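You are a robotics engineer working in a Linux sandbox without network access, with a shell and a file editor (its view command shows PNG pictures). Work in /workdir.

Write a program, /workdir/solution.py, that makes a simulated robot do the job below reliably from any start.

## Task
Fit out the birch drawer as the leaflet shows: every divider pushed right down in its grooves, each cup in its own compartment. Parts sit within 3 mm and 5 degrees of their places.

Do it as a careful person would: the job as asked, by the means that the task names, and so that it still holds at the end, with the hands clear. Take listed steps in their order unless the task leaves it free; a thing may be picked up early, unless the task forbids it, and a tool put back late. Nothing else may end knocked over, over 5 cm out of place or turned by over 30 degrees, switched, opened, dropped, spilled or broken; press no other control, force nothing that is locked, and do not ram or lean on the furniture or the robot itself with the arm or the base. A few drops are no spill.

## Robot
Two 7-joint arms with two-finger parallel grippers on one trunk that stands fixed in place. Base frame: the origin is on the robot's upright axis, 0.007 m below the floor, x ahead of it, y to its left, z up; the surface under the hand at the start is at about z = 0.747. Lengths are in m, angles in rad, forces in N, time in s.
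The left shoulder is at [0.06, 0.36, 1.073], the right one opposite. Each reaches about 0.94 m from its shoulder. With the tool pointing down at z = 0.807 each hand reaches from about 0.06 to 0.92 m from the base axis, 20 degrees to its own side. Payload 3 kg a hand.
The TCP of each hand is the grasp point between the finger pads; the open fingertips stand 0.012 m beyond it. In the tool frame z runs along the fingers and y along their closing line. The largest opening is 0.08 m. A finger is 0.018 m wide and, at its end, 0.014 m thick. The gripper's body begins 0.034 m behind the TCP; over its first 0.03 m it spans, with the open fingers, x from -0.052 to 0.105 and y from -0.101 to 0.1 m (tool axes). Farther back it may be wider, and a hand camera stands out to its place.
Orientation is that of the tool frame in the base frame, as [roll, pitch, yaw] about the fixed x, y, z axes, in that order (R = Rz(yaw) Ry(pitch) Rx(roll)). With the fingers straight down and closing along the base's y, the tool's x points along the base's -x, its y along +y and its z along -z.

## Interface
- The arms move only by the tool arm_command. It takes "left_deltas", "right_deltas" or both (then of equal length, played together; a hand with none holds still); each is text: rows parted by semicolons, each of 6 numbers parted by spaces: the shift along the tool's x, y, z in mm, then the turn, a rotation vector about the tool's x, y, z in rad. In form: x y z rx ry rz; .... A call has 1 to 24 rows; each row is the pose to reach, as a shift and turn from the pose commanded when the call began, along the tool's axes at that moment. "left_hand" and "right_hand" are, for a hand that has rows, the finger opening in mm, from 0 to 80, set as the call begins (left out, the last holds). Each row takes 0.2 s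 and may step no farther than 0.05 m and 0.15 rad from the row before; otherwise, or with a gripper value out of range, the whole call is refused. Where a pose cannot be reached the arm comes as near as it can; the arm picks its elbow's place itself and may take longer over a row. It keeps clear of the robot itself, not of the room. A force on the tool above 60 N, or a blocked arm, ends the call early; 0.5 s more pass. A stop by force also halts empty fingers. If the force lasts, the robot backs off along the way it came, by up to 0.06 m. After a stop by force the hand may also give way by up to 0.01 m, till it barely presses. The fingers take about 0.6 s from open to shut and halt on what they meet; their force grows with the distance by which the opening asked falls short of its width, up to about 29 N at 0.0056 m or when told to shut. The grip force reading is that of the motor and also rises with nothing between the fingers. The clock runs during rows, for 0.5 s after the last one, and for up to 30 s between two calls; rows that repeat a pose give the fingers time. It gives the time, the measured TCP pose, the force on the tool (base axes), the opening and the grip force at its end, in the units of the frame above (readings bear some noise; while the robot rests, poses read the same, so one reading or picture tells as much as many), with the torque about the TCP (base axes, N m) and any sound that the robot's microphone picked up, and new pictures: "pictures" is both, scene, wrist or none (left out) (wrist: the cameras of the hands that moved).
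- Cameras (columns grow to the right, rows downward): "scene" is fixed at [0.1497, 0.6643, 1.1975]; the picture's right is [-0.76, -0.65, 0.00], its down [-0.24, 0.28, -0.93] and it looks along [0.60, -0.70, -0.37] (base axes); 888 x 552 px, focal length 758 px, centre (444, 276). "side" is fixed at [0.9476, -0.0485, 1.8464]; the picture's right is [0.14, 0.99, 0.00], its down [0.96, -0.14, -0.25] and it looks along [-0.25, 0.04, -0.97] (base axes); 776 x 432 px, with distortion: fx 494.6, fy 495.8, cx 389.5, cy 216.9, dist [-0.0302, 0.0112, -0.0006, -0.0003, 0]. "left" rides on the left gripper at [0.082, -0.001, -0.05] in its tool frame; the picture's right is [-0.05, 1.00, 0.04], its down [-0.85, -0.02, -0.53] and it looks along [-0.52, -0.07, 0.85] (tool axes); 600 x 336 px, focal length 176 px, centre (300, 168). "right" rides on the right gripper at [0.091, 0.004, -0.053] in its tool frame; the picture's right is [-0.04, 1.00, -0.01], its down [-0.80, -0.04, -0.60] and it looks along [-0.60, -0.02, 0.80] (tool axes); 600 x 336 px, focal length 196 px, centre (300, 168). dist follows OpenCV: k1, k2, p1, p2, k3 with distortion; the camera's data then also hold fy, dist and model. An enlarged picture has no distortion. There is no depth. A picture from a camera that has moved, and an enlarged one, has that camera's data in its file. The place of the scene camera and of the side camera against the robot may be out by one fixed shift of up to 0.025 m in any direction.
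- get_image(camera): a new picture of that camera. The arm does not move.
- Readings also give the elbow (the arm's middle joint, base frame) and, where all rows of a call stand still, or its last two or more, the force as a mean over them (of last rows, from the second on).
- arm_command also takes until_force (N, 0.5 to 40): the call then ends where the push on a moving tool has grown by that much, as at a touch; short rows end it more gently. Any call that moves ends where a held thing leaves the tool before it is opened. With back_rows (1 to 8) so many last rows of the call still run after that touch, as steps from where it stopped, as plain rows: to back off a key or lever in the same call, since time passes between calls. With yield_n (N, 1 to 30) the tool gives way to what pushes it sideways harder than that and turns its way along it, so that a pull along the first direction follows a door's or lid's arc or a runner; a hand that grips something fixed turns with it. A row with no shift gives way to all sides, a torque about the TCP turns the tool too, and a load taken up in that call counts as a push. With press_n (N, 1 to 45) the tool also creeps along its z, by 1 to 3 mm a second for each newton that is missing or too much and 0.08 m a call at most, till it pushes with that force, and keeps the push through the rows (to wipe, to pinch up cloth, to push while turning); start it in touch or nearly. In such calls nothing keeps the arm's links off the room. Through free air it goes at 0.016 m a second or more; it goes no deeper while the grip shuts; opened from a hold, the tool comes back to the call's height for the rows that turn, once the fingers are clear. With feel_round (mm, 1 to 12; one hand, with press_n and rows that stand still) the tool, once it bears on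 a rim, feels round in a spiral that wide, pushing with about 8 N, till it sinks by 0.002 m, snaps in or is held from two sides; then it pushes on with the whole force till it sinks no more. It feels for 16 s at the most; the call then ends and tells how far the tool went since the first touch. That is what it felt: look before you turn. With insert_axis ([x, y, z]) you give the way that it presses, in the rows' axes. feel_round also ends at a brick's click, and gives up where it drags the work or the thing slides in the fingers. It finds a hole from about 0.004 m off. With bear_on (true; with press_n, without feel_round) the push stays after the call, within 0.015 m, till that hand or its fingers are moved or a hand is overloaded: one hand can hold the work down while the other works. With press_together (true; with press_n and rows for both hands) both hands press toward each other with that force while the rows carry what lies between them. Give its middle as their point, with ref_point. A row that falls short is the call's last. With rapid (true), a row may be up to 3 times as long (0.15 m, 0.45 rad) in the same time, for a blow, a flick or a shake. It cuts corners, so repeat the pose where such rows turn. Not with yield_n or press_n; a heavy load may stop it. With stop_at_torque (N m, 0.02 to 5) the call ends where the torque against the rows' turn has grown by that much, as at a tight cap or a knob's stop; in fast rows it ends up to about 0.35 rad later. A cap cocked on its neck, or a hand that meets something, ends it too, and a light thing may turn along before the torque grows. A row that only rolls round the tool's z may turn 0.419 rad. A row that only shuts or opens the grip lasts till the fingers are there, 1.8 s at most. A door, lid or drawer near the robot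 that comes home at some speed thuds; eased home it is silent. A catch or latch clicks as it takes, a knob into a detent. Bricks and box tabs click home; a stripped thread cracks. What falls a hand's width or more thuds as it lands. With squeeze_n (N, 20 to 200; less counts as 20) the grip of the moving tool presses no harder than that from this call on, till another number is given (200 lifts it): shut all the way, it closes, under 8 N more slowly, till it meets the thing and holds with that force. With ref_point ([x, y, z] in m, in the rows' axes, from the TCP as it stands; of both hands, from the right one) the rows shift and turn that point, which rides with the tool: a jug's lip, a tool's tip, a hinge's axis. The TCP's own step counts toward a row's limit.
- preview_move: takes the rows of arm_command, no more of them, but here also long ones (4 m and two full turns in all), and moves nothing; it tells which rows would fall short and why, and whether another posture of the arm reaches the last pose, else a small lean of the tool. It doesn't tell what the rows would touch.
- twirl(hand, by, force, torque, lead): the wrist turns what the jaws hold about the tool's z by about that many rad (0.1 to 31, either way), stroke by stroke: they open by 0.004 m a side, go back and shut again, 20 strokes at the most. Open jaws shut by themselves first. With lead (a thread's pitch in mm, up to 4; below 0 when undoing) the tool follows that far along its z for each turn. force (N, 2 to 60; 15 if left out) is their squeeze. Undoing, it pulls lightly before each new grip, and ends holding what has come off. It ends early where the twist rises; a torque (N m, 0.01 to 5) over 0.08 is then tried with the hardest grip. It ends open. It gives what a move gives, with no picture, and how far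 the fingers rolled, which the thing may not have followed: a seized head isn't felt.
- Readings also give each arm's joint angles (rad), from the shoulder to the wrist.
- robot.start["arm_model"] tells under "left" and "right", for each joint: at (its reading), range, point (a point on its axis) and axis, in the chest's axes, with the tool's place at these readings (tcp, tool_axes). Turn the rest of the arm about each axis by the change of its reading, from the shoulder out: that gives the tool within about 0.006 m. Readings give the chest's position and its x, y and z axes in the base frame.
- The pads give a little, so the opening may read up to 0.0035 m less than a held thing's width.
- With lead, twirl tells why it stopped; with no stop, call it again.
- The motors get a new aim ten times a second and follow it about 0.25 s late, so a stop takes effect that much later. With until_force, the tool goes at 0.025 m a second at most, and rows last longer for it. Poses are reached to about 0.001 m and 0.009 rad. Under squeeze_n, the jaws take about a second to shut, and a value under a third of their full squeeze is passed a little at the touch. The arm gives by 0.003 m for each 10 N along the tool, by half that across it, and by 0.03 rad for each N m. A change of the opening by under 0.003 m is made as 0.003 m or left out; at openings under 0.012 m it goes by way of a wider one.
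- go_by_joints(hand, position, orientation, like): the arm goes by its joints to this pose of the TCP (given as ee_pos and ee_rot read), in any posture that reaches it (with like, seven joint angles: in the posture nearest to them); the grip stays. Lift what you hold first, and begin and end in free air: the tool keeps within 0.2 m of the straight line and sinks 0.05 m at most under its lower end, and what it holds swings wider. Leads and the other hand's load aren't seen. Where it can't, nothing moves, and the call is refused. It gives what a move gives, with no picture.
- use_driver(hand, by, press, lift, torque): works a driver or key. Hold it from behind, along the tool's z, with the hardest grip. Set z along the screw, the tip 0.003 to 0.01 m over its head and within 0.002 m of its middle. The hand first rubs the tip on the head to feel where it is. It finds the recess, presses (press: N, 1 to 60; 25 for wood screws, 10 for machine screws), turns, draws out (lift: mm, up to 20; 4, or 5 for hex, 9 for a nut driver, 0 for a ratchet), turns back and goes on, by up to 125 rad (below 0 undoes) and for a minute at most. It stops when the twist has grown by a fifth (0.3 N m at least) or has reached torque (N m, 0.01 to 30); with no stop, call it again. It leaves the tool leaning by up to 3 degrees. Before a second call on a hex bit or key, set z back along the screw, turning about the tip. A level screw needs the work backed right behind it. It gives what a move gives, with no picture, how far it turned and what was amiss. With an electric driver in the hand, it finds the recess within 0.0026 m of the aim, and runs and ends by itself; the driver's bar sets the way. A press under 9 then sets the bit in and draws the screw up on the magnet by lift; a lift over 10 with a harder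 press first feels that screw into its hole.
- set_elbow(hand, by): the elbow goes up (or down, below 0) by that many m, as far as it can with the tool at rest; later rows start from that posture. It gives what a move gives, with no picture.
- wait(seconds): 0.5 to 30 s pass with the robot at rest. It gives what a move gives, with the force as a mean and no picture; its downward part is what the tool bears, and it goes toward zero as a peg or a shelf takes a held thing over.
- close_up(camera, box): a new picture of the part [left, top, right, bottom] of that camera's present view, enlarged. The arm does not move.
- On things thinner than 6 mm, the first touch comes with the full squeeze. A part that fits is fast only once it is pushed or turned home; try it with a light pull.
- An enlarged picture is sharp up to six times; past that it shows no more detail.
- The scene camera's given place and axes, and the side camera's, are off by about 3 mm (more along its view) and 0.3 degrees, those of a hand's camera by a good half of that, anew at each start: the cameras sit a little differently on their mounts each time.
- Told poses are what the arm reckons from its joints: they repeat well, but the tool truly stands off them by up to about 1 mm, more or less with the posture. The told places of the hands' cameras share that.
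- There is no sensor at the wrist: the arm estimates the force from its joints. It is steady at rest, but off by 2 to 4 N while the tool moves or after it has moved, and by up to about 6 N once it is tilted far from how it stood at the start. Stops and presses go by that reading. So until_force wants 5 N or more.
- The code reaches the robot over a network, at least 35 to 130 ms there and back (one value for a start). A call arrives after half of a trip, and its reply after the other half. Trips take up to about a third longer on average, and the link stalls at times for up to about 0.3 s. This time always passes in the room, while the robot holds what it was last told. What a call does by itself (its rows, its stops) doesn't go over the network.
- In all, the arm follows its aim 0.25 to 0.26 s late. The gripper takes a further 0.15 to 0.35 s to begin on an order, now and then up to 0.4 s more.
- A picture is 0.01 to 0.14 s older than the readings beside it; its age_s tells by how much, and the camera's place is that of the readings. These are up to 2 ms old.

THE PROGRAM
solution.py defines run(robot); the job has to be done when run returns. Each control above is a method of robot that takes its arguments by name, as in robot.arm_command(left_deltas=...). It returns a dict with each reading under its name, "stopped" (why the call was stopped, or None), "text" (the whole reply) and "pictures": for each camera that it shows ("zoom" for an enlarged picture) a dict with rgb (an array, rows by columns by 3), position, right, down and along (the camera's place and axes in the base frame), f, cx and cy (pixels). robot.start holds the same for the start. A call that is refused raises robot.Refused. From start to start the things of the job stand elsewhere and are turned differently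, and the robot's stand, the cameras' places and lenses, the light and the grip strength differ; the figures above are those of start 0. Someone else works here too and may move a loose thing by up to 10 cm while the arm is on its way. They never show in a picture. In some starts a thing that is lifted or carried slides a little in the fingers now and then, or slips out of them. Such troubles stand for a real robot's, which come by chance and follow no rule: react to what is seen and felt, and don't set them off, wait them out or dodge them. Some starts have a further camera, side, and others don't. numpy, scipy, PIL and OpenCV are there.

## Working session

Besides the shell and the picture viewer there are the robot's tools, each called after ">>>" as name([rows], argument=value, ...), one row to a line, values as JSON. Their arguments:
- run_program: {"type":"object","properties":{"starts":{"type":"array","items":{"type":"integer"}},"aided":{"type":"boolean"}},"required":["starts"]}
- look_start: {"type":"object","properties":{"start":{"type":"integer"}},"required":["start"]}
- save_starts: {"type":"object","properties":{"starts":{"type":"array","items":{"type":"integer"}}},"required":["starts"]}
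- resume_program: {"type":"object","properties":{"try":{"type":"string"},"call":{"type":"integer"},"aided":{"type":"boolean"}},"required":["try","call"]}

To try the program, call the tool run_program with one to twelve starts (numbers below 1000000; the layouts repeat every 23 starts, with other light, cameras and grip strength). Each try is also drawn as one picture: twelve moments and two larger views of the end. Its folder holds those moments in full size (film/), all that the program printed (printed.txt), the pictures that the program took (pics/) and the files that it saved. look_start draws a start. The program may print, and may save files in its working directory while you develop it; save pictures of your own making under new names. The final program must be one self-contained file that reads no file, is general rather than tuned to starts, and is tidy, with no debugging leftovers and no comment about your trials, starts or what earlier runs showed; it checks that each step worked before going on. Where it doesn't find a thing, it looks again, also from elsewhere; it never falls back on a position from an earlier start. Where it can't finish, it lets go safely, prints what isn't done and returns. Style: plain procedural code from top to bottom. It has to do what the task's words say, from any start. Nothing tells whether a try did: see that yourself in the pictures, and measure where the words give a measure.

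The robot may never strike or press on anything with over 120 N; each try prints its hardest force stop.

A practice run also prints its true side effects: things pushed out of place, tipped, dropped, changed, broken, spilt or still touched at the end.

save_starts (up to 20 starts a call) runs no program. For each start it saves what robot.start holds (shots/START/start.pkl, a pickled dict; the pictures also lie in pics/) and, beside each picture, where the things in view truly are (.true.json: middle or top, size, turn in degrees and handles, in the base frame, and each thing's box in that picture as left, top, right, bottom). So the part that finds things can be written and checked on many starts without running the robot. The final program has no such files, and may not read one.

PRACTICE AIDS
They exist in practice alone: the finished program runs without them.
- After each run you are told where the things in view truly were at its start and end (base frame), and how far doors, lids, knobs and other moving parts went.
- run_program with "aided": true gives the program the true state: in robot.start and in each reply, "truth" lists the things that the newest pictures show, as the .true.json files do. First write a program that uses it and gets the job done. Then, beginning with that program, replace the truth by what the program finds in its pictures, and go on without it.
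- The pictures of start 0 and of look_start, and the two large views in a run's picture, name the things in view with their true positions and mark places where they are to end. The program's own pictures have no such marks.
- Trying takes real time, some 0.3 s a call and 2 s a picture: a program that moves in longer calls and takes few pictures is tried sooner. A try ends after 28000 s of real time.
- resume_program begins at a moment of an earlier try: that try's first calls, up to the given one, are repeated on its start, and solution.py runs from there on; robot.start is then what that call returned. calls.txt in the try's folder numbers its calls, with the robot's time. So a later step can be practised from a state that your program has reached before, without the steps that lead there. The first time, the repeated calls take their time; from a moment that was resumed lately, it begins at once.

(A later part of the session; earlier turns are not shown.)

>>> run_program(starts=[12,13,14,15,16,17,18,19,20,21,22])

```text
start 12: the program ran to its end; ended at 992 s after 520 calls; force stops 0; side effects: none; picture: runs/057_start12/film.png
truly, at the start (base frame, m): birch drawer middle [0.657, -0.179, 0.774], turned -105.0 degrees; long drawer rail middle [0.867, -0.23, 0.772], turned 68.0 degrees; grooved divider middle [0.793, 0.251, 0.772], turned 134.0 degrees; grooved divider middle [0.759, 0.218, 0.772], turned 134.0 degrees; grooved divider middle [0.724, 0.185, 0.772], turned 134.0 degrees; grooved divider middle [0.69, 0.151, 0.772], turned -45.0 degrees; short divider middle [0.503, -0.447, 0.772], turned -102.0 degrees; short divider middle [0.547, -0.45, 0.772], turned -101.0 degrees; short divider middle [0.591, -0.459, 0.772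], turned -101.0 degrees; short divider middle [0.634, -0.468, 0.772], turned -101.0 degrees; short divider middle [0.679, -0.467, 0.772], turned -102.0 degrees; short divider middle [0.722, -0.486, 0.772], turned -101.0 degrees; short divider middle [0.766, -0.494, 0.772], turned -101.0 degrees; white organizer cup middle [0.507, -0.581, 0.775], turned -85.0 degrees; blue organizer cup middle [0.889, -0.564, 0.775], turned -128.0 degrees; red organizer cup middle [0.717, -0.598, 0.775], turned -66.0 degrees
truly, at the end (base frame, m): birch drawer middle [0.657, -0.177, 0.774], turned -105.0 degrees; long drawer rail middle [0.706, -0.188, 0.772], turned 75.0 degrees; grooved divider middle [0.586, -0.287, 0.773], turned 166.0 degrees; grooved divider middle [0.607, -0.206, 0.772], turned 166.0 degrees; grooved divider middle [0.628, -0.126, 0.772], turned 166.0 degrees; grooved divider middle [0.649, -0.046, 0.772], turned -14.0 degrees; short divider middle [0.776, -0.079, 0.772], turned 165.0 degrees; short divider middle [0.756, -0.16, 0.772], turned 165.0 degrees; short divider middle [0.734, -0.24, 0.772], turned 165.0 degrees; short divider middle [0.659, -0.006, 0.772], turned -104.0 degrees; short divider middle [0.68, -0.097, 0.772], turned -105.0 degrees; short divider middle [0.556, -0.235, 0.772], turned -105.0 degrees; short divider middle [0.575, -0.326, 0.772], turned -106.0 degrees; white organizer cup middle [0.787, -0.04, 0.781], turned 50.0 degrees; blue organizer cup middle [0.766, -0.12, 0.781], turned -86.0 degrees; red organizer cup middle [0.745, -0.201, 0.781], turned -24.0 degrees
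red cup: the fingers missed the part; looking again.

start 13: the program ran to its end; ended at 1109 s after 573 calls; force stops 0; side effects: none; picture: runs/057_start13/film.png
truly, at the start (base frame, m): birch drawer middle [0.608, 0.078, 0.764], turned -83.0 degrees; long drawer rail middle [0.816, 0.124, 0.762], turned 93.0 degrees; grooved divider middle [0.649, 0.531, 0.762], turned -175.0 degrees; grooved divider middle [0.653, 0.485, 0.762], turned -175.0 degrees; grooved divider middle [0.657, 0.439, 0.762], turned -175.0 degrees; grooved divider middle [0.661, 0.393, 0.762], turned -175.0 degrees; short divider middle [0.572, -0.206, 0.762], turned -92.0 degrees; short divider middle [0.616, -0.208, 0.762], turned -92.0 degrees; short divider middle [0.659, -0.209, 0.762], turned -92.0 degrees; short divider middle [0.702, -0.21, 0.762], turned -92.0 degrees; short divider middle [0.744, -0.215, 0.762], turned -92.0 degrees; short divider middle [0.789, -0.213, 0.762], turned -92.0 degrees; short divider middle [0.832, -0.214, 0.762], turned -92.0 degrees; white organizer cup middle [0.556, -0.318, 0.765], turned -85.0 degrees; blue organizer cup middle [0.924, -0.18, 0.765], turned 86.0 degrees; red organizer cup middle [0.753, -0.306, 0.765], turned -94.0 degrees
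truly, at the end (base frame, m): birch drawer middle [0.606, 0.078, 0.764], turned -83.0 degrees; long drawer rail middle [0.654, 0.084, 0.762], turned 97.0 degrees; grooved divider middle [0.552, 0.193, 0.762], turned -173.0 degrees; grooved divider middle [0.562, 0.113, 0.762], turned -173.0 degrees; grooved divider middle [0.572, 0.033, 0.762], turned -173.0 degrees; grooved divider middle [0.583, -0.046, 0.762], turned -173.0 degrees; short divider middle [0.679, 0.209, 0.762], turned 7.0 degrees; short divider middle [0.689, 0.13, 0.762], turned -172.0 degrees; short divider middle [0.699, 0.05, 0.762], turned -172.0 degrees; short divider middle [0.546, 0.233, 0.762], turned -82.0 degrees; short divider middle [0.598, 0.159, 0.762], turned -83.0 degrees; short divider middle [0.537, -0.011, 0.762], turned -83.0 degrees; short divider middle [0.587, -0.086, 0.762], turned -84.0 degrees; white organizer cup middle [0.673, 0.249, 0.771], turned -18.0 degrees; blue organizer cup middle [0.684, 0.169, 0.771], turned 93.0 degrees; red organizer cup middle [0.695, 0.091, 0.771], turned -86.0 degrees
white cup: the fingers missed the part; looking again.

start 14: the program ran to its end; ended at 920 s after 466 calls; force stops 0; side effects: none; picture: runs/057_start14/film.png
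truly, at the start (base frame, m): birch drawer middle [0.593, 0.085, 0.765], turned -90.0 degrees; long drawer rail middle [0.798, 0.157, 0.763], turned 98.0 degrees; grooved divider middle [0.644, 0.486, 0.763], turned -172.0 degrees; grooved divider middle [0.65, 0.44, 0.763], turned -172.0 degrees; grooved divider middle [0.656, 0.394, 0.763], turned -172.0 degrees; grooved divider middle [0.662, 0.348, 0.763], turned -172.0 degrees; short divider middle [0.585, -0.198, 0.763], turned -89.0 degrees; short divider middle [0.628, -0.197, 0.763], turned -89.0 degrees; short divider middle [0.672, -0.196, 0.763], turned -89.0 degrees; short divider middle [0.715, -0.195, 0.763], turned -89.0 degrees; short divider middle [0.759, -0.194, 0.763], turned -89.0 degrees; short divider middle [0.801, -0.185, 0.763], turned -89.0 degrees; short divider middle [0.845, -0.192, 0.763], turned -89.0 degrees; white organizer cup middle [0.629, -0.317, 0.765], turned -51.0 degrees; blue organizer cup middle [0.853, -0.359, 0.765], turned -168.0 degrees; red organizer cup middle [0.711, -0.326, 0.765], turned -55.0 degrees
truly, at the end (base frame, m): birch drawer middle [0.593, 0.085, 0.765], turned -90.0 degrees; long drawer rail middle [0.642, 0.086, 0.763], turned 90.0 degrees; grooved divider middle [0.553, 0.206, 0.763], turned -180.0 degrees; grooved divider middle [0.553, 0.126, 0.763], turned -180.0 degrees; grooved divider middle [0.553, 0.045, 0.763], turned -180.0 degrees; grooved divider middle [0.554, -0.036, 0.763], turned -180.0 degrees; short divider middle [0.681, 0.206, 0.763], turned 0.0 degrees; short divider middle [0.682, 0.126, 0.763], turned -179.0 degrees; short divider middle [0.682, 0.045, 0.763], turned -179.0 degrees; short divider middle [0.553,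 0.247, 0.763], turned -90.0 degrees; short divider middle [0.595, 0.167, 0.763], turned -90.0 degrees; short divider middle [0.513, 0.004, 0.763], turned -89.0 degrees; short divider middle [0.554, -0.076, 0.763], turned -90.0 degrees; white organizer cup middle [0.681, 0.248, 0.772], turned 40.0 degrees; blue organizer cup middle [0.682, 0.167, 0.772], turned -90.0 degrees; red organizer cup middle [0.682, 0.085, 0.772], turned -26.0 degrees

start 15: the program ran to its end; ended at 1526 s after 800 calls; force stops 0; side effects: none; picture: runs/057_start15/film.png
truly, at the start (base frame, m): birch drawer middle [0.693, 0.013, 0.772], turned -103.0 degrees; long drawer rail middle [0.892, -0.078, 0.77], turned 77.0 degrees; grooved divider middle [0.763, 0.416, 0.77], turned 174.0 degrees; grooved divider middle [0.759, 0.368, 0.77], turned 175.0 degrees; grooved divider middle [0.755, 0.321, 0.77], turned 175.0 degrees; grooved divider middle [0.751, 0.274, 0.77], turned 175.0 degrees; short divider middle [0.518, -0.267, 0.77], turned -100.0 degrees; short divider middle [0.561, -0.274, 0.77], turned -100.0 degrees; short divider middle [0.605, -0.282, 0.77], turned -100.0 degrees; short divider middle [0.648, -0.289, 0.77], turned -100.0 degrees; short divider middle [0.692, -0.302, 0.77], turned -100.0 degrees; short divider middle [0.735, -0.304, 0.77], turned -100.0 degrees; short divider middle [0.779, -0.311, 0.77], turned -100.0 degrees; white organizer cup middle [0.904, -0.467, 0.773], turned -89.0 degrees; blue organizer cup middle [0.748, -0.431, 0.773], turned 112.0 degrees; red organizer cup middle [0.563, -0.41, 0.773], turned -72.0 degrees
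truly, at the end (base frame, m): birch drawer middle [0.704, 0.02, 0.772], turned -103.0 degrees; long drawer rail middle [0.753, 0.01, 0.77], turned 77.0 degrees; grooved divider middle [0.638, -0.091, 0.77], turned 168.0 degrees; grooved divider middle [0.656, -0.011, 0.771], turned 168.0 degrees; grooved divider middle [0.674, 0.069, 0.77], turned 168.0 degrees; grooved divider middle [0.692, 0.149, 0.77], turned 168.0 degrees; short divider middle [0.819, 0.121, 0.77], turned -13.0 degrees; short divider middle [0.801, 0.04, 0.77], turned -13.0 degrees; short divider middle [0.784, -0.04, 0.77], turned 167.0 degrees; short divider middle [0.7, 0.189, 0.77], turned -102.0 degrees; short divider middle [0.724, 0.101, 0.771], turned -102.0 degrees; short divider middle [0.606, -0.042, 0.771], turned -103.0 degrees; short divider middle [0.629, -0.131, 0.77], turned -103.0 degrees; white organizer cup middle [0.829, 0.161, 0.779], turned -62.0 degrees; blue organizer cup middle [0.811, 0.08, 0.779], turned 106.0 degrees; red organizer cup middle [0.793, -0.001, 0.779], turned -6.0 degrees
blue cup: the fingers missed the part; looking again.

start 16: the program ran to its end; ended at 1105 s after 576 calls; force stops 0; side effects: none; picture: runs/057_start16/film.png
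truly, at the start (base frame, m): birch drawer middle [0.692, -0.022, 0.769], turned -104.0 degrees; long drawer rail middle [0.899, -0.061, 0.767], turned 87.0 degrees; grooved divider middle [0.783, 0.38, 0.767], turned 179.0 degrees; grooved divider middle [0.782, 0.333, 0.767], turned 179.0 degrees; grooved divider middle [0.782, 0.285, 0.767], turned 179.0 degrees; grooved divider middle [0.781, 0.238, 0.767], turned 179.0 degrees; short divider middle [0.609, -0.313, 0.767], turned -98.0 degrees; short divider middle [0.655, -0.306, 0.767], turned -100.0 degrees; short divider middle [0.698, -0.321, 0.767], turned -98.0 degrees; short divider middle [0.741, -0.331, 0.767], turned -98.0 degrees; short divider middle [0.785, -0.337, 0.767], turned -98.0 degrees; short divider middle [0.829, -0.343, 0.767], turned -98.0 degrees; short divider middle [0.873, -0.35, 0.767], turned -98.0 degrees; white organizer cup middle [0.832, -0.529, 0.77], turned -129.0 degrees; blue organizer cup middle [0.541, -0.379, 0.77], turned 105.0 degrees; red organizer cup middle [0.737, -0.417, 0.77], turned -74.0 degrees
truly, at the end (base frame, m): birch drawer middle [0.691, -0.02, 0.769], turned -104.0 degrees; long drawer rail middle [0.74, -0.032, 0.767], turned 76.0 degrees; grooved divider middle [0.621, -0.13, 0.767], turned 166.0 degrees; grooved divider middle [0.642, -0.05, 0.767], turned 166.0 degrees; grooved divider middle [0.662, 0.03, 0.767], turned 166.0 degrees; grooved divider middle [0.682, 0.11, 0.767], turned 166.0 degrees; short divider middle [0.81, 0.078, 0.767], turned -14.0 degrees; short divider middle [0.79, -0.002, 0.767], turned 166.0 degrees; short divider middle [0.77, -0.082, 0.767], turned 166.0 degrees; short divider middle [0.691, 0.15, 0.767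], turned -103.0 degrees; short divider middle [0.713, 0.06, 0.767], turned -104.0 degrees; short divider middle [0.591, -0.08, 0.767], turned -104.0 degrees; short divider middle [0.612, -0.17, 0.767], turned -104.0 degrees; white organizer cup middle [0.82, 0.116, 0.776], turned 76.0 degrees; blue organizer cup middle [0.8, 0.039, 0.776], turned 170.0 degrees; red organizer cup middle [0.78, -0.042, 0.776], turned 4.0 degrees
white cup: the fingers missed the part; looking again.

start 17: the program ran to its end; ended at 1054 s after 560 calls; force stops 0; side effects: none; picture: runs/057_start17/film.png
truly, at the start (base frame, m): birch drawer middle [0.623, -0.022, 0.775], turned -91.0 degrees; long drawer rail middle [0.801, -0.039, 0.773], turned 94.0 degrees; grooved divider middle [0.528, 0.379, 0.773], turned 179.0 degrees; grooved divider middle [0.528, 0.334, 0.773], turned 179.0 degrees; grooved divider middle [0.527, 0.29, 0.773], turned 179.0 degrees; grooved divider middle [0.527, 0.245, 0.773], turned 179.0 degrees; short divider middle [0.496, -0.283, 0.773], turned -89.0 degrees; short divider middle [0.538, -0.283, 0.773], turned -89.0 degrees; short divider middle [0.58, -0.292, 0.773], turned -88.0 degrees; short divider middle [0.621, -0.281, 0.773], turned -89.0 degrees; short divider middle [0.662, -0.28, 0.773], turned -89.0 degrees; short divider middle [0.704, -0.279, 0.773], turned -89.0 degrees; short divider middle [0.746, -0.279, 0.773], turned -89.0 degrees; white organizer cup middle [0.724, -0.363, 0.775], turned -82.0 degrees; blue organizer cup middle [0.566, -0.42, 0.775], turned -61.0 degrees; red organizer cup middle [0.905, -0.353, 0.775], turned -86.0 degrees
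truly, at the end (base frame, m): birch drawer middle [0.621, -0.02, 0.775], turned -91.0 degrees; long drawer rail middle [0.668, -0.021, 0.773], turned 89.0 degrees; grooved divider middle [0.58, -0.135, 0.773], turned 179.0 degrees; grooved divider middle [0.582, -0.058, 0.773], turned 179.0 degrees; grooved divider middle [0.583, 0.02, 0.773], turned 179.0 degrees; grooved divider middle [0.586, 0.097, 0.773], turned 179.0 degrees; short divider middle [0.709, 0.094, 0.773], turned 178.0 degrees; short divider middle [0.707, 0.016, 0.773], turned 178.0 degrees; short divider middle [0.705, -0.061, 0.773], turned 178.0 degrees; short divider middle [0.587, 0.135, 0.773], turned -90.0 degrees; short divider middle [0.625, 0.058, 0.773], turned -92.0 degrees; short divider middle [0.542, -0.094, 0.773], turned -91.0 degrees; short divider middle [0.579, -0.173, 0.773], turned -93.0 degrees; white organizer cup middle [0.71, 0.133, 0.781], turned -70.0 degrees; blue organizer cup middle [0.709, 0.055, 0.781], turned -19.0 degrees; red organizer cup middle [0.705, -0.023, 0.781], turned -170.0 degrees
red cup: the fingers missed the part; looking again.

start 18: the program ran to its end; ended at 1073 s after 568 calls; force stops 0; side effects: none; picture: runs/057_start18/film.png
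truly, at the start (base frame, m): birch drawer middle [0.656, -0.024, 0.765], turned -87.0 degrees; long drawer rail middle [0.851, -0.008, 0.763], turned 88.0 degrees; grooved divider middle [0.746, 0.437, 0.763], turned 167.0 degrees; grooved divider middle [0.735, 0.391, 0.763], turned 167.0 degrees; grooved divider middle [0.724, 0.344, 0.763], turned 167.0 degrees; grooved divider middle [0.713, 0.297, 0.763], turned 167.0 degrees; short divider middle [0.611, -0.302, 0.763], turned -91.0 degrees; short divider middle [0.655, -0.308, 0.763], turned -91.0 degrees; short divider middle [0.701, -0.298, 0.763], turned -90.0 degrees; short divider middle [0.745, -0.299, 0.763], turned -90.0 degrees; short divider middle [0.79, -0.311, 0.763], turned -92.0 degrees; short divider middle [0.835, -0.3, 0.763], turned -90.0 degrees; short divider middle [0.879, -0.3, 0.763], turned -90.0 degrees; white organizer cup middle [0.802, -0.426, 0.766], turned -81.0 degrees; blue organizer cup middle [0.906, -0.403, 0.766], turned 23.0 degrees; red organizer cup middle [0.66, -0.403, 0.766], turned -123.0 degrees
truly, at the end (base frame, m): birch drawer middle [0.656, -0.025, 0.765], turned -88.0 degrees; long drawer rail middle [0.705, -0.021, 0.763], turned -88.0 degrees; grooved divider middle [0.62, -0.15, 0.764], turned -177.0 degrees; grooved divider middle [0.617, -0.067, 0.763], turned -177.0 degrees; grooved divider middle [0.613, 0.016, 0.763], turned -177.0 degrees; grooved divider middle [0.609, 0.099, 0.763], turned -177.0 degrees; short divider middle [0.741, 0.104, 0.763], turned 2.0 degrees; short divider middle [0.745, 0.021, 0.763], turned -178.0 degrees; short divider middle [0.748, -0.062, 0.763], turned -178.0 degrees; short divider middle [0.607, 0.139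, 0.763], turned -87.0 degrees; short divider middle [0.654, 0.06, 0.763], turned -87.0 degrees; short divider middle [0.576, -0.11, 0.763], turned -88.0 degrees; short divider middle [0.622, -0.191, 0.763], turned -88.0 degrees; white organizer cup middle [0.739, 0.146, 0.772], turned 15.0 degrees; blue organizer cup middle [0.743, 0.061, 0.772], turned 41.0 degrees; red organizer cup middle [0.748, -0.02, 0.772], turned -88.0 degrees
rail: the arm could not go on; looking again.

start 19: the program ran to its end; ended at 992 s after 519 calls; force stops 0; side effects: none; picture: runs/057_start19/film.png
truly, at the start (base frame, m): birch drawer middle [0.607, -0.013, 0.768], turned -80.0 degrees; long drawer rail middle [0.794, -0.02, 0.766], turned 99.0 degrees; grooved divider middle [0.736, 0.424, 0.766], turned 178.0 degrees; grooved divider middle [0.734, 0.382, 0.766], turned 178.0 degrees; grooved divider middle [0.733, 0.339, 0.766], turned 178.0 degrees; grooved divider middle [0.731, 0.297, 0.766], turned 178.0 degrees; short divider middle [0.505, -0.304, 0.766], turned -91.0 degrees; short divider middle [0.545, -0.305, 0.766], turned -91.0 degrees; short divider middle [0.585, -0.29, 0.766], turned -89.0 degrees; short divider middle [0.625, -0.291, 0.766], turned -90.0 degrees; short divider middle [0.664, -0.307, 0.766], turned -91.0 degrees; short divider middle [0.704, -0.308, 0.766], turned -91.0 degrees; short divider middle [0.744, -0.308, 0.766], turned -91.0 degrees; white organizer cup middle [0.492, -0.43, 0.769], turned -116.0 degrees; blue organizer cup middle [0.908, -0.355, 0.769], turned -15.0 degrees; red organizer cup middle [0.698, -0.421, 0.769], turned -111.0 degrees
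truly, at the end (base frame, m): birch drawer middle [0.608, -0.012, 0.768], turned -80.0 degrees; long drawer rail middle [0.652, -0.004, 0.766], turned 100.0 degrees; grooved divider middle [0.593, -0.127, 0.766], turned -170.0 degrees; grooved divider middle [0.579, -0.055, 0.766], turned -170.0 degrees; grooved divider middle [0.566, 0.018, 0.766], turned -170.0 degrees; grooved divider middle [0.553, 0.09, 0.766], turned -170.0 degrees; short divider middle [0.669, 0.111, 0.766], turned -169.0 degrees; short divider middle [0.682, 0.039, 0.766], turned -170.0 degrees; short divider middle [0.695, -0.034, 0.766], turned -170.0 degrees; short divider middle [0.546, 0.126, 0.766], turned -79.0 degrees; short divider middle [0.597, 0.062, 0.766], turned -80.0 degrees; short divider middle [0.548, -0.097, 0.766], turned -79.0 degrees; short divider middle [0.599, -0.164, 0.766], turned -80.0 degrees; white organizer cup middle [0.663, 0.148, 0.774], turned -122.0 degrees; blue organizer cup middle [0.675, 0.074, 0.774], turned 49.0 degrees; red organizer cup middle [0.689, 0.003, 0.774], turned -67.0 degrees
blue cup: the arm could not go on; looking again.

start 20: the program ran to its end; ended at 1827 s after 947 calls; force stops 1, the hardest at 60 N; side effects: none; picture: runs/057_start20/film.png
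truly, at the start (base frame, m): birch drawer middle [0.661, -0.077, 0.776], turned -93.0 degrees; long drawer rail middle [0.864, -0.059, 0.774], turned 83.0 degrees; grooved divider middle [0.721, 0.389, 0.774], turned 173.0 degrees; grooved divider middle [0.715, 0.342, 0.774], turned 173.0 degrees; grooved divider middle [0.709, 0.296, 0.774], turned 173.0 degrees; grooved divider middle [0.696, 0.25, 0.774], turned 172.0 degrees; short divider middle [0.553, -0.346, 0.774], turned -96.0 degrees; short divider middle [0.597, -0.35, 0.774], turned -96.0 degrees; short divider middle [0.641, -0.355, 0.774], turned -96.0 degrees; short divider middle [0.685, -0.359, 0.774], turned -96.0 degrees; short divider middle [0.729, -0.363, 0.774], turned -96.0 degrees; short divider middle [0.771, -0.374, 0.774], turned -96.0 degrees; short divider middle [0.819, -0.358, 0.774], turned -96.0 degrees; white organizer cup middle [0.564, -0.442, 0.777], turned -123.0 degrees; blue organizer cup middle [0.706, -0.463, 0.777], turned -76.0 degrees; red organizer cup middle [0.924, -0.465, 0.777], turned -56.0 degrees
truly, at the end (base frame, m): birch drawer middle [0.661, -0.075, 0.776], turned -93.0 degrees; long drawer rail middle [0.711, -0.078, 0.774], turned 88.0 degrees; grooved divider middle [0.616, -0.197, 0.774], turned 177.0 degrees; grooved divider middle [0.619, -0.115, 0.774], turned 177.0 degrees; grooved divider middle [0.623, -0.033, 0.774], turned 177.0 degrees; grooved divider middle [0.627, 0.049, 0.774], turned 177.0 degrees; short divider middle [0.758, 0.044, 0.774], turned 178.0 degrees; short divider middle [0.753, -0.039, 0.774], turned 178.0 degrees; short divider middle [0.75, -0.12, 0.774], turned 178.0 degrees; short divider middle [0.628, 0.091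, 0.774], turned -92.0 degrees; short divider middle [0.667, 0.007, 0.774], turned -93.0 degrees; short divider middle [0.576, -0.154, 0.774], turned -92.0 degrees; short divider middle [0.613, -0.238, 0.774], turned -94.0 degrees; white organizer cup middle [0.758, 0.085, 0.783], turned -100.0 degrees; blue organizer cup middle [0.755, 0.004, 0.783], turned -81.0 degrees; red organizer cup middle [0.626, -0.16, 0.781], turned -90.0 degrees
red cup: the cup is not seen in its compartment; looking again.
red cup: there is no way to get it out of the drawer; looking again.
red cup: there is no way to get it out of the drawer; looking again.
red cup: there is no way to get it out of the drawer; looking again.
red cup: there is no way to get it out of the drawer; looking again.
red cup: there is no way to get it out of the drawer; looking again.
red cup: there is no way to get it out of the drawer; looking again.
Stopped: the red cup could not be fitted. Not done: red cup.

start 21: the program ran to its end; ended at 1079 s after 565 calls; force stops 0; side effects: none; picture: runs/057_start21/film.png
truly, at the start (base frame, m): birch drawer middle [0.674, -0.018, 0.777], turned -95.0 degrees; long drawer rail middle [0.879, 0.012, 0.775], turned 74.0 degrees; grooved divider middle [0.792, 0.383, 0.775], turned 156.0 degrees; grooved divider middle [0.773, 0.342, 0.775], turned 156.0 degrees; grooved divider middle [0.754, 0.301, 0.775], turned 156.0 degrees; grooved divider middle [0.736, 0.26, 0.775], turned 156.0 degrees; short divider middle [0.559, -0.281, 0.775], turned -99.0 degrees; short divider middle [0.601, -0.288, 0.775], turned -99.0 degrees; short divider middle [0.643, -0.294, 0.775], turned -99.0 degrees; short divider middle [0.684, -0.301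, 0.775], turned -99.0 degrees; short divider middle [0.726, -0.308, 0.775], turned -99.0 degrees; short divider middle [0.766, -0.325, 0.775], turned -101.0 degrees; short divider middle [0.81, -0.321, 0.775], turned -99.0 degrees; white organizer cup middle [0.573, -0.418, 0.778], turned -99.0 degrees; blue organizer cup middle [0.816, -0.456, 0.778], turned -25.0 degrees; red organizer cup middle [0.692, -0.428, 0.778], turned -118.0 degrees
truly, at the end (base frame, m): birch drawer middle [0.668, -0.016, 0.777], turned -94.0 degrees; long drawer rail middle [0.716, -0.018, 0.775], turned 86.0 degrees; grooved divider middle [0.622, -0.13, 0.775], turned 176.0 degrees; grooved divider middle [0.628, -0.051, 0.775], turned 176.0 degrees; grooved divider middle [0.633, 0.027, 0.775], turned 176.0 degrees; grooved divider middle [0.639, 0.105, 0.775], turned 176.0 degrees; short divider middle [0.764, 0.096, 0.775], turned -5.0 degrees; short divider middle [0.758, 0.017, 0.775], turned 175.0 degrees; short divider middle [0.752, -0.061, 0.775], turned 175.0 degrees; short divider middle [0.642, 0.144, 0.775], turned -93.0 degrees; short divider middle [0.677, 0.064, 0.775], turned -94.0 degrees; short divider middle [0.585, -0.087, 0.775], turned -94.0 degrees; short divider middle [0.618, -0.168, 0.775], turned -95.0 degrees; white organizer cup middle [0.766, 0.135, 0.784], turned -23.0 degrees; blue organizer cup middle [0.76, 0.055, 0.784], turned 34.0 degrees; red organizer cup middle [0.755, -0.023, 0.784], turned -76.0 degrees
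grooved divider: the arm could not go on; looking again.

start 22: the program ran to its end; ended at 972 s after 505 calls; force stops 0; side effects: none; picture: runs/057_start22/film.png
truly, at the start (base frame, m): birch drawer middle [0.694, -0.024, 0.764], turned -89.0 degrees; long drawer rail middle [0.901, -0.084, 0.762], turned 84.0 degrees; grooved divider middle [0.718, 0.351, 0.762], turned -171.0 degrees; grooved divider middle [0.724, 0.307, 0.762], turned -171.0 degrees; grooved divider middle [0.731, 0.264, 0.762], turned -171.0 degrees; grooved divider middle [0.737, 0.22, 0.762], turned -171.0 degrees; short divider middle [0.595, -0.333, 0.762], turned -91.0 degrees; short divider middle [0.637, -0.341, 0.762], turned -91.0 degrees; short divider middle [0.677, -0.344, 0.762], turned -91.0 degrees; short divider middle [0.719, -0.336, 0.762], turned -91.0 degrees; short divider middle [0.761, -0.331, 0.762], turned -92.0 degrees; short divider middle [0.802, -0.338, 0.762], turned -91.0 degrees; short divider middle [0.843, -0.339, 0.762], turned -91.0 degrees; white organizer cup middle [0.946, -0.322, 0.765], turned -103.0 degrees; blue organizer cup middle [0.61, -0.44, 0.765], turned -11.0 degrees; red organizer cup middle [0.763, -0.478, 0.765], turned -74.0 degrees
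truly, at the end (base frame, m): birch drawer middle [0.695, -0.024, 0.764], turned -89.0 degrees; long drawer rail middle [0.741, -0.024, 0.762], turned 91.0 degrees; grooved divider middle [0.655, 0.09, 0.762], turned -180.0 degrees; grooved divider middle [0.657, 0.014, 0.762], turned -180.0 degrees; grooved divider middle [0.658, -0.063, 0.762], turned -180.0 degrees; grooved divider middle [0.658, -0.14, 0.762], turned 0.0 degrees; short divider middle [0.778, 0.091, 0.762], turned 1.0 degrees; short divider middle [0.779, -0.062, 0.762], turned -179.0 degrees; short divider middle [0.779, 0.015, 0.762], turned -179.0 degrees; short divider middle [0.655, 0.129, 0.762], turned -89.0 degrees; short divider middle [0.695, 0.053, 0.762], turned -89.0 degrees; short divider middle [0.619, -0.102, 0.762], turned -89.0 degrees; short divider middle [0.658, -0.177, 0.762], turned -90.0 degrees; white organizer cup middle [0.777, 0.13, 0.771], turned -88.0 degrees; blue organizer cup middle [0.78, 0.054, 0.771], turned 25.0 degrees; red organizer cup middle [0.78, -0.025, 0.771], turned 32.0 degrees
```

View /workdir/runs/057_start20/film.png

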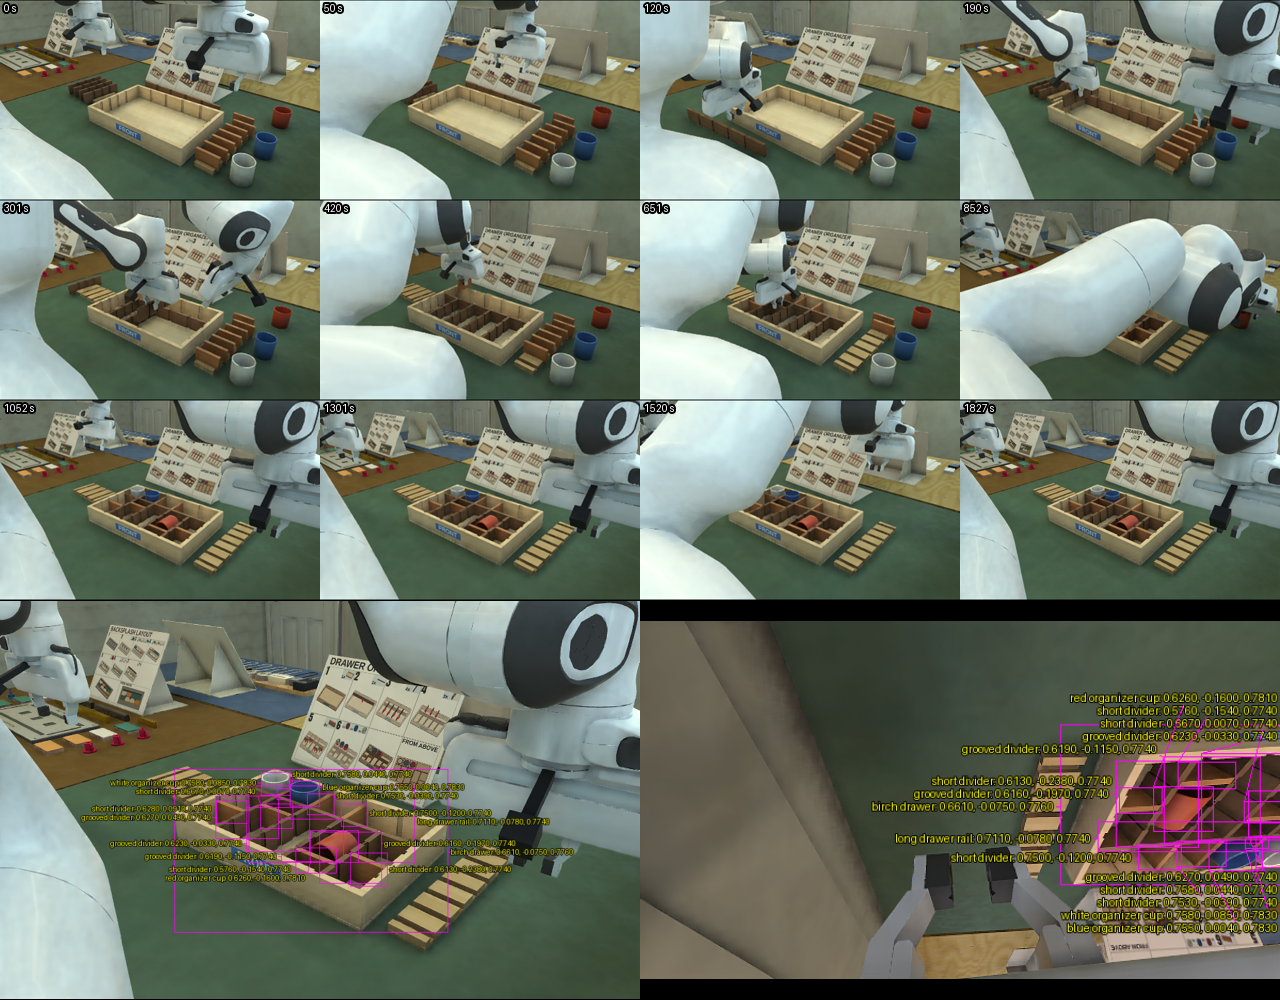

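```bash
cd /workdir; ls runs/057_start20 runs/057_start20/film; ls runs/057_start20/pics | wc -l; head -5 runs/057_start20/calls.txt | cut -c1-300; grep -c "fingers missed" runs/055_*/printed.txt
```

```text
runs/057_start20:
calls.txt
film
film.png
pics
printed.txt
solution.py

runs/057_start20/film:
00_0s.png
01_50s.png
02_120s.png
03_190s.png
04_301s.png
05_420s.png
06_651s.png
07_852s.png
08_1052s.png
09_1301s.png
10_1520s.png
11_1827s.png
618
1 2.8 s arm_command
2 3.0 s close_up
3 6.0 s arm_command
4 6.2 s close_up
5 8.7 s arm_command
runs/055_start253/printed.txt:0
runs/055_start254/printed.txt:0
runs/055_start255/printed.txt:0
runs/055_start256/printed.txt:0
runs/055_start257/printed.txt:0
runs/055_start258/printed.txt:0
runs/055_start259/printed.txt:0
runs/055_start260/printed.txt:0
runs/055_start261/printed.txt:0
runs/055_start262/printed.txt:1
runs/055_start263/printed.txt:1
runs/055_start264/printed.txt:0
```

```bash
cd /workdir && ls runs/057_start20/pics | grep png | sed -n 120,175p | tr '\n' ' '; echo; awk '$2>860 && $2<1060' runs/057_start20/calls.txt | grep -v arm_command | head -50; cat dev/mont.py; cat dev/rb.sh; cat dev/probe9.py; cat dev/probe3.py
```

```text
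552_zoom.png 554_zoom.png 556_zoom.png 558_zoom.png 560_zoom.png 563_zoom.png 565_zoom.png 567_zoom.png 569_zoom.png 571_zoom.png 574_zoom.png 576_zoom.png 578_zoom.png 581_zoom.png 584_zoom.png 586_zoom.png 588_zoom.png 590_zoom.png 593_zoom.png 595_zoom.png 598_zoom.png 600_zoom.png 602_zoom.png 604_zoom.png 606_zoom.png 608_zoom.png 611_zoom.png 614_zoom.png 617_zoom.png 619_zoom.png 623_zoom.png 625_zoom.png 627_zoom.png 629_zoom.png 632_zoom.png 635_zoom.png 637_zoom.png 639_zoom.png 641_zoom.png 643_zoom.png 645_zoom.png 647_zoom.png 649_zoom.png 652_zoom.png 656_zoom.png 658_zoom.png 660_zoom.png 662_zoom.png 664_zoom.png 666_zoom.png 669_zoom.png 671_zoom.png 673_zoom.png 675_zoom.png 677_zoom.png 679_zoom.png 
444 871.0 s set_elbow
446 874.4 s close_up
452 888.0 s get_image
453 888.4 s close_up
458 898.2 s get_image
463 909.7 s close_up
465 912.1 s close_up
467 914.5 s close_up
469 917.3 s close_up
471 919.7 s close_up
473 922.1 s close_up
476 927.0 s close_up
478 929.6 s close_up
480 931.9 s close_up
482 934.7 s close_up
484 937.1 s close_up
486 939.5 s close_up
489 944.1 s close_up
492 950.6 s close_up
495 957.8 s close_up
497 960.2 s close_up
501 968.8 s close_up
503 971.6 s close_up
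505 974.0 s close_up
507 976.6 s close_up
509 979.2 s close_up
512 985.2 s close_up
514 987.8 s close_up
516 990.2 s close_up
518 992.9 s close_up
520 995.5 s close_up
522 997.9 s close_up
524 1000.5 s close_up
526 1003.1 s close_up
529 1007.5 s close_up
532 1042.5 s close_up
534 1044.9 s close_up
536 1047.3 s close_up
538 1050.1 s close_up
540 1052.5 s close_up
542 1054.9 s close_up
545 1059.5 s close_up
import sys,cv2,numpy as np
def mont(files,out,cols=3,scale=1.0):
    ims=[cv2.imread(f) if isinstance(f,str) else f for f in files]
    ims=[cv2.resize(i,None,fx=scale,fy=scale,interpolation=cv2.INTER_AREA if scale<1 else cv2.INTER_CUBIC) for i in ims]
    h=max(i.shape[0] for i in ims);w=max(i.shape[1] for i in ims)
    rows=(len(ims)+cols-1)//cols
    M=np.zeros((rows*h,cols*w,3),np.uint8)
    for k,i in enumerate(ims):
        r,c=divmod(k,cols)
        M[r*h:r*h+i.shape[0],c*w:c*w+i.shape[1]]=i
    cv2.imwrite(out,M)
if __name__=='__main__':
    mont(sys.argv[4:],sys.argv[1],int(sys.argv[2]),float(sys.argv[3]))
#!/bin/bash
# rb.sh RUN CALL probe : build with the state saved at that call's view
cd /workdir && python3 - "$1" "$2" <<'P'
import sys,pickle,base64,zlib
d=pickle.load(open('/workdir/runs/%s/data.pkl'%sys.argv[1],'rb'))
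v=[v for v in d['views'] if v['call']<=int(sys.argv[2])][-1]; print('state from',v['call'],v['by'])
open('/workdir/dev/state.py','w').write('''
import base64, zlib
STATE=%r
def restore(robot):
    S.update(pickle.loads(zlib.decompress(base64.b64decode(STATE)))); S.update(robot=Spy(robot), reading=robot.start, overloads=dict(left=0, right=0)); DBG['calls']=%s; S['empty'] = []
    for h in HANDS:
        if norm(gap(S['aim'][h], tool(h))[0]) > 0.005: S['aim'][h], S['trust'][h] = tool(h), 0
'''%(base64.b64encode(zlib.compress(pickle.dumps(dict(v['state'],typical={k:(x*(x>0.001)).astype('float16').astype('float32') for k,x in v['state']['typical'].items()})))),sys.argv[2]))
P
cat dev/state.py $3 > /tmp/probe.py; dev/build.sh /tmp/probe.py

def run(robot):
    restore(robot)
    S.setdefault('home', S['drawer']['T'][:3, 3]); S['failed'] = []; S['dragged'] = []
    for t in S['things']: t.pop('held', None)
    try:
        n = len(fitted())
        free_hands()
        survey()
        for step in leaflet()[n:n + NSTEPS]:
            do_step(*step)
        free_hands()
        log('DONE')
    except Stuck as e:
        log('STUCK', e)
    finally:
        dump()
        print(' ' * 2500)
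NSTEPS = 1

def run(robot):
    set_up(Spy(robot))
    try:
        for h in HANDS:
            come_in(h); calibrate(h)
        wide = find_drawer()
        log('drawer', S['drawer']['T'][:3, 3] * 1000, np.degrees(yaw_of(S['drawer']['T'])), S['scale'] * 404)
        find_wall()
        survey(wide)
        for step in leaflet()[:NSTEPS]:
            do_step(*step)
        free_hands()
        log('DONE')
    except Stuck as e:
        log('STUCK', e)
    finally:
        r = S['robot'].get_image(camera='scene'); DBG['notes'].append(r.get('truth'))
        dump()
        print(' ' * 2500)
NSTEPS, SURVEYS = 15, 8
def survey(*a, _s=survey):
    DBG['n'] = DBG.get('n', 0) + 1
    if DBG['n'] > SURVEYS: raise Stuck('enough surveys')
    _s(*a)
```

```bash
cd /workdir && sed -n 425,463p runs/057_start20/calls.txt | tr '\n' ';'; echo; ls runs/057_start20/pics | grep png | awk -F_ '$1>425 && $1<470' | tr '\n' ' '; cd runs/057_start20/pics; python3 /workdir/dev/mont.py /workdir/dev/m.png 3 0.8 $(ls | grep png | awk -F_ '$1>428 && $1<460')
```

```text
425 833.1 s arm_command;426 834.8 s arm_command;427 836.8 s arm_command;428 838.6 s arm_command;429 838.8 s get_image;430 841.2 s arm_command;431 843.4 s arm_command;432 846.0 s arm_command;433 848.0 s arm_command;434 848.1 s close_up;435 852.2 s arm_command;436 854.2 s arm_command;437 855.8 s arm_command;438 858.4 s arm_command;439 861.4 s arm_command;440 863.1 s arm_command;441 864.5 s arm_command;442 866.9 s arm_command;443 868.8 s arm_command;444 871.0 s set_elbow;445 874.3 s arm_command;446 874.4 s close_up;447 878.3 s arm_command;448 880.4 s arm_command;449 882.0 s arm_command;450 884.8 s arm_command;451 887.9 s arm_command;452 888.0 s get_image;453 888.4 s close_up;454 892.8 s arm_command;455 894.4 s arm_command;456 896.5 s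 arm_command;457 898.1 s arm_command;458 898.2 s get_image;459 900.8 s arm_command;460 904.0 s arm_command;461 906.6 s arm_command;462 909.6 s arm_command;463 909.7 s close_up;
429_zoom.png 435_zoom.png 445_zoom.png 452_right.png 453_zoom.png 458_right.png 463_zoom.png 
```

View /workdir/dev/m.png

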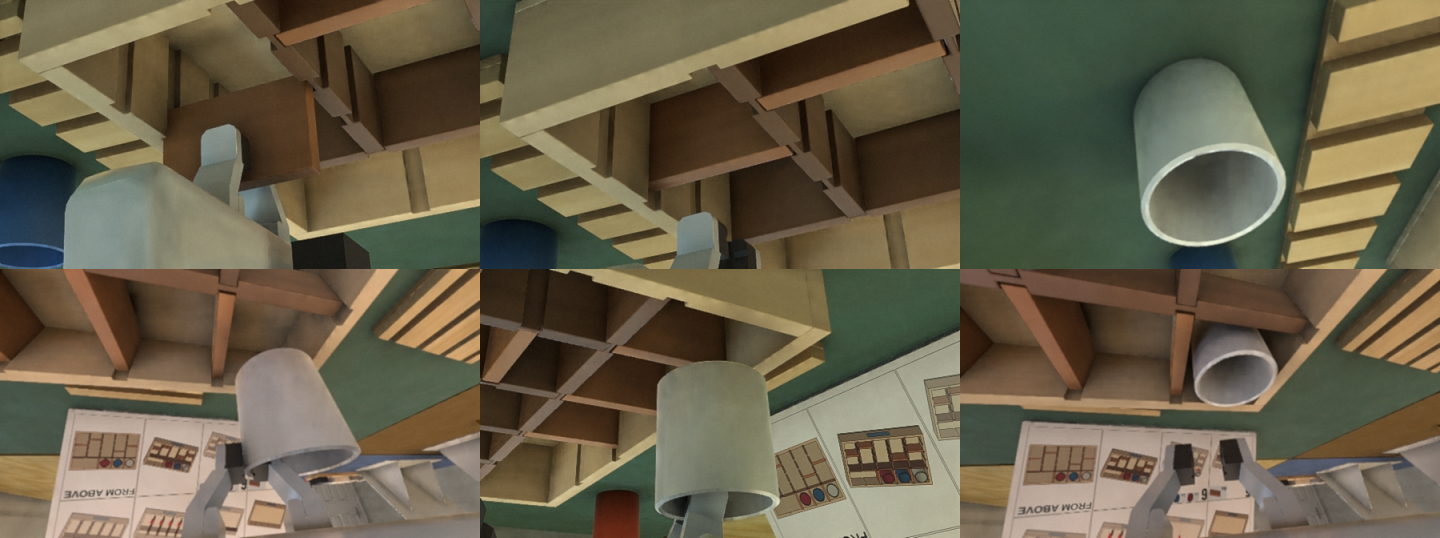

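```bash
cd /workdir/runs/057_start20/pics; ls | grep png | awk -F_ '$1>460 && $1<530' | tr '\n' ' '; python3 /workdir/dev/mont.py /workdir/dev/m.png 3 0.8 $(ls | grep png | awk -F_ '$1>478 && $1<520' | head -9)
```

```text
463_zoom.png 471_right.png 472_zoom.png 477_right.png 482_zoom.png 495_zoom.png 501_right.png 502_zoom.png 508_right.png 513_zoom.png 515_zoom.png 517_zoom.png 519_zoom.png 521_zoom.png 523_zoom.png 526_zoom.png 528_zoom.png 
```

View /workdir/dev/m.png

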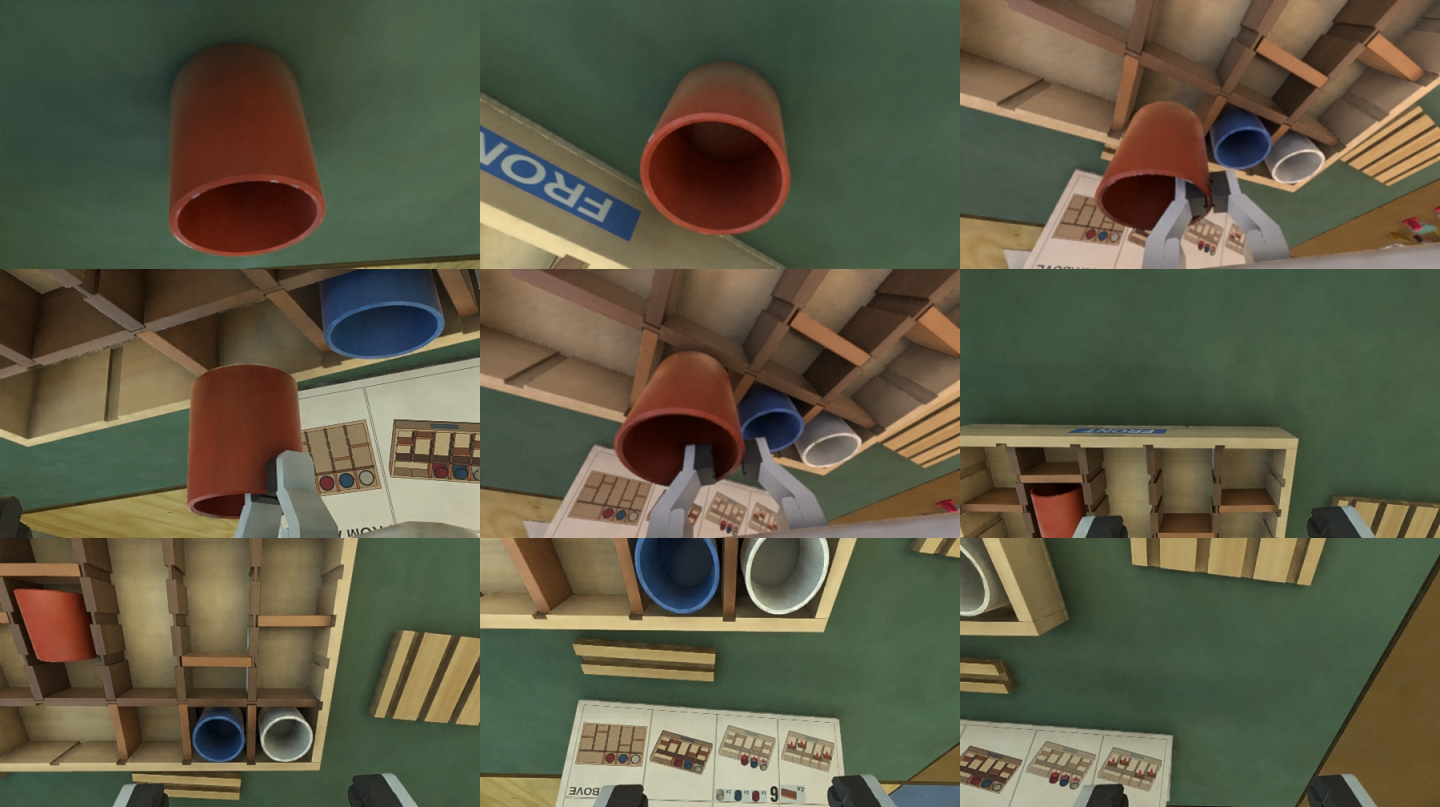

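```bash
cd /workdir/runs; for s in 12 13 15 16 17; do echo "== $s"; ls 057_start$s/pics | grep png | awk -F_ '$1>400' | sed 's/.png//; s/_zoom/z/; s/_right/R/; s/_left/L/' | tr '\n' ' '; echo; done; grep -h -B12 "fingers missed" 055_start263/printed.txt | cut -c1-220
```

```text
== 12
407z 414R 415z 420z 427z 437z 447R 448z 453R 459z 468R 469z 474R 477z 483z 486z 488z 490z 492z 494z 497z 499z 501z 503z 505z 507z 510z 513z 515z 517z 522z 524z 526z 528z 530z 533z 535z 537z 539z 541z 543z 545z 547z 550z 554z 561R 562z 567R 
== 13
408R 409z 414z 421z 431z 439R 440z 444z 450z 462z 468z 470z 472z 474z 476z 478z 481z 483z 485z 487z 490z 492z 495z 498z 500z 502z 504z 506z 508z 510z 512z 515z 518z 521z 525z 527z 529z 531z 533z 536z 540z 552z 559L 560z 566L 571z 588z 597L 598z 603L 609z 616R 617z 623R 
== 15
404z 410z 423z 432R 433z 438z 444z 454z 468z 475L 476z 481z 487z 499z 506R 507z 511z 514R 515z 519z 532z 556z 575z 581R 582z 586z 599z 623z 630R 631z 635z 643z 668z 687z 701z 708L 709z 714L 720z 727z 729z 731z 733z 735z 737z 740z 742z 744z 746z 748z 750z 753z 756z 758z 760z 762z 764z 766z 768z 770z 773z 775z 778z 780z 782z 784z 786z 788z 791z 794z 807z 813L 814z 819L 824z 831R 832z 837R 844z 850L 851z 856L 
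== 16
406z 412R 413z 417z 424z 432z 438R 439z 444z 450z 458z 464R 466z 470z 476z 487z 502z 508z 510z 513z 515z 517z 519z 522z 524z 526z 528z 530z 532z 535z 538z 540z 542z 544z 547z 549z 551z 553z 556z 558z 560z 562z 564z 566z 568z 570z 573z 576z 584L 585z 590L 595z 603R 604z 609R 613z 620R 621z 626R 
== 17
406z 415z 421R 422z 426z 436z 445z 453R 454z 460R 465z 472R 473z 478R 484z 491L 492z 497L 504z 511z 513z 515z 517z 519z 521z 524z 526z 528z 530z 532z 535z 538z 541z 543z 545z 547z 549z 551z 553z 555z 558z 560z 562z 564z 566z 568z 571z 573z 576z 581z 596z 603L 604z 609L 
[382]    part [-0.14 -0.   -0.03 -0.    2.38  0.  ] 0.80
[382]    D2 [ -1.05  -0.2  -15.11  -1.05  -0.48  -5.29]
[383]    depth 0.9
[384]    pushed 0 [-0.09 -0.43 -0.75  2.74  0.42  4.84] [-4.4, 0.7, 10.7]
[388]    register [ 0.34 -0.65  0.53  0.13 -1.79 -1.39] 0.90
[388]    part [ 0.01 -0.   -0.65 -0.   -0.82 -0.  ] 0.79
[388]    proud [0.12 0.09]
[391]    pushed 0 [-0.08 -0.14 -0.04  5.59  0.01  2.74] [-3.5, 0.1, 4.7]
[392]    felt 0 0.0
[394] white cup relay right cost 0.0 span 4 [ 0.   27.6  60.43] pitch -0.00 roll 0.00
[397]    relocate cup [-0.21 -0.07  0.   -0.   -0.    0.  ] 0.92
[399]    shut 0.0 26.3
white cup: the fingers missed the part; looking again.
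```

```bash
cd /workdir/runs; grep -h -A14 "fingers missed" 055_start263/printed.txt | cut -c1-200; grep -h -B3 -A10 "fingers missed" 055_start262/printed.txt | cut -c1-200; grep -h -A3 "cup .* span 4" 05[56]_start*/printed.txt | grep shut | awk '{print $3}' | sort -n | uniq -c | tr '\n' ';'
python3 /workdir/dev/mont.py /workdir/dev/m.png 4 0.55 057_start12/pics/{477,554}_zoom.png 057_start13/pics/{462,540}_zoom.png 057_start15/pics/{720,794}_zoom.png 057_start16/pics/{502,576}_zoom.png 057_start17/pics/{504,581}_zoom.png
```

```text
white cup: the fingers missed the part; looking again.
[401] SETBACK [('white organizer cup', [0.858, -0.363, 0.764], -82.0, 0)]
[430]    follow [-0.12 -0.08  0.71  0.28 -2.    1.15] 0.82
[430]    found cup 0.50 [ 787.56 -404.19  732.38] 0 0 [ 0.44 -0.81]
[430]    found cup 0.42 [ 678.43 -471.09  732.38] 0 0 [0.57 0.09]
[467]    follow [ 0.05 -0.05  0.   -0.   -0.   -0.38] 0.80
[467]    found cup 0.55 [ 858.92 -363.3   732.15] -30 0 [-0.92  0.3 ]
[467]    colours [ 0.22 -0.49 -0.09] ('blue cup', 'red cup', 'white cup')
[467] white cup relay right cost 0.3 span 4 [-26.66  -7.14  60.43] pitch -0.00 roll 0.00
[471]    relocate cup [ 0.09 -0.69  0.03 -0.05  0.02  0.  ] 0.90
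[473]    shut 0.0041 33.8
[478]    down [-0.32  0.37 -0.39  5.59 -0.   -1.19]
[480] white cup direct left cost 0.0 span 4 [  7.14 -26.66  60.43] pitch -0.00 roll 0.00
[484]    relocate cup [-1.21  0.13  0.    0.   -0.    0.  ] 0.91
[486]    shut 0.0043 33.9
[929] red cup relay right cost 3.5 span 4 [-14.24 -24.66  62.36] pitch 0.70 roll 0.00
[934]    relocate cup [-1.73 -0.44  0.    0.   -0.    0.  ] 0.69
[936]    shut 0.0 24.4
red cup: the fingers missed the part; looking again.
[938] SETBACK [('birch drawer', [0.668, -0.053, 0.777], -90.0, 0), ('red organizer cup', [1.009, -0.39, 0.778], -64.0, 0)]
[969]    follow [-0.38 -0.07 -0.28  0.42  2.21  0.33] 0.74
[1011]    follow [ 0.14  0.11  0.    0.    0.   -0.  ] 0.73
[1011]    found cup 0.52 [1011.4  -389.24  745.8 ] 34 1 [-2.4  -0.76]
[1011]    colours [-0.2] ('red cup',)
[1011] red cup relay None
[1011] pull 0.08
[1015]    drawer [-0.45  0.18  0.46 -0.26  0.34  1.41] 0.98
[1027]    follow [-79.05   0.47  -0.48   0.26  -0.34   2.13] 0.74
[1027] red cup relay None
      2 0.0;      1 0.0035;      2 0.0037;      5 0.0038;      9 0.0039;     10 0.004;     16 0.0041;      4 0.0042;      4 0.0043;      6 0.0044;      2 0.0045;      2 0.0046;      1 0.0047;      1 0.0048;
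```

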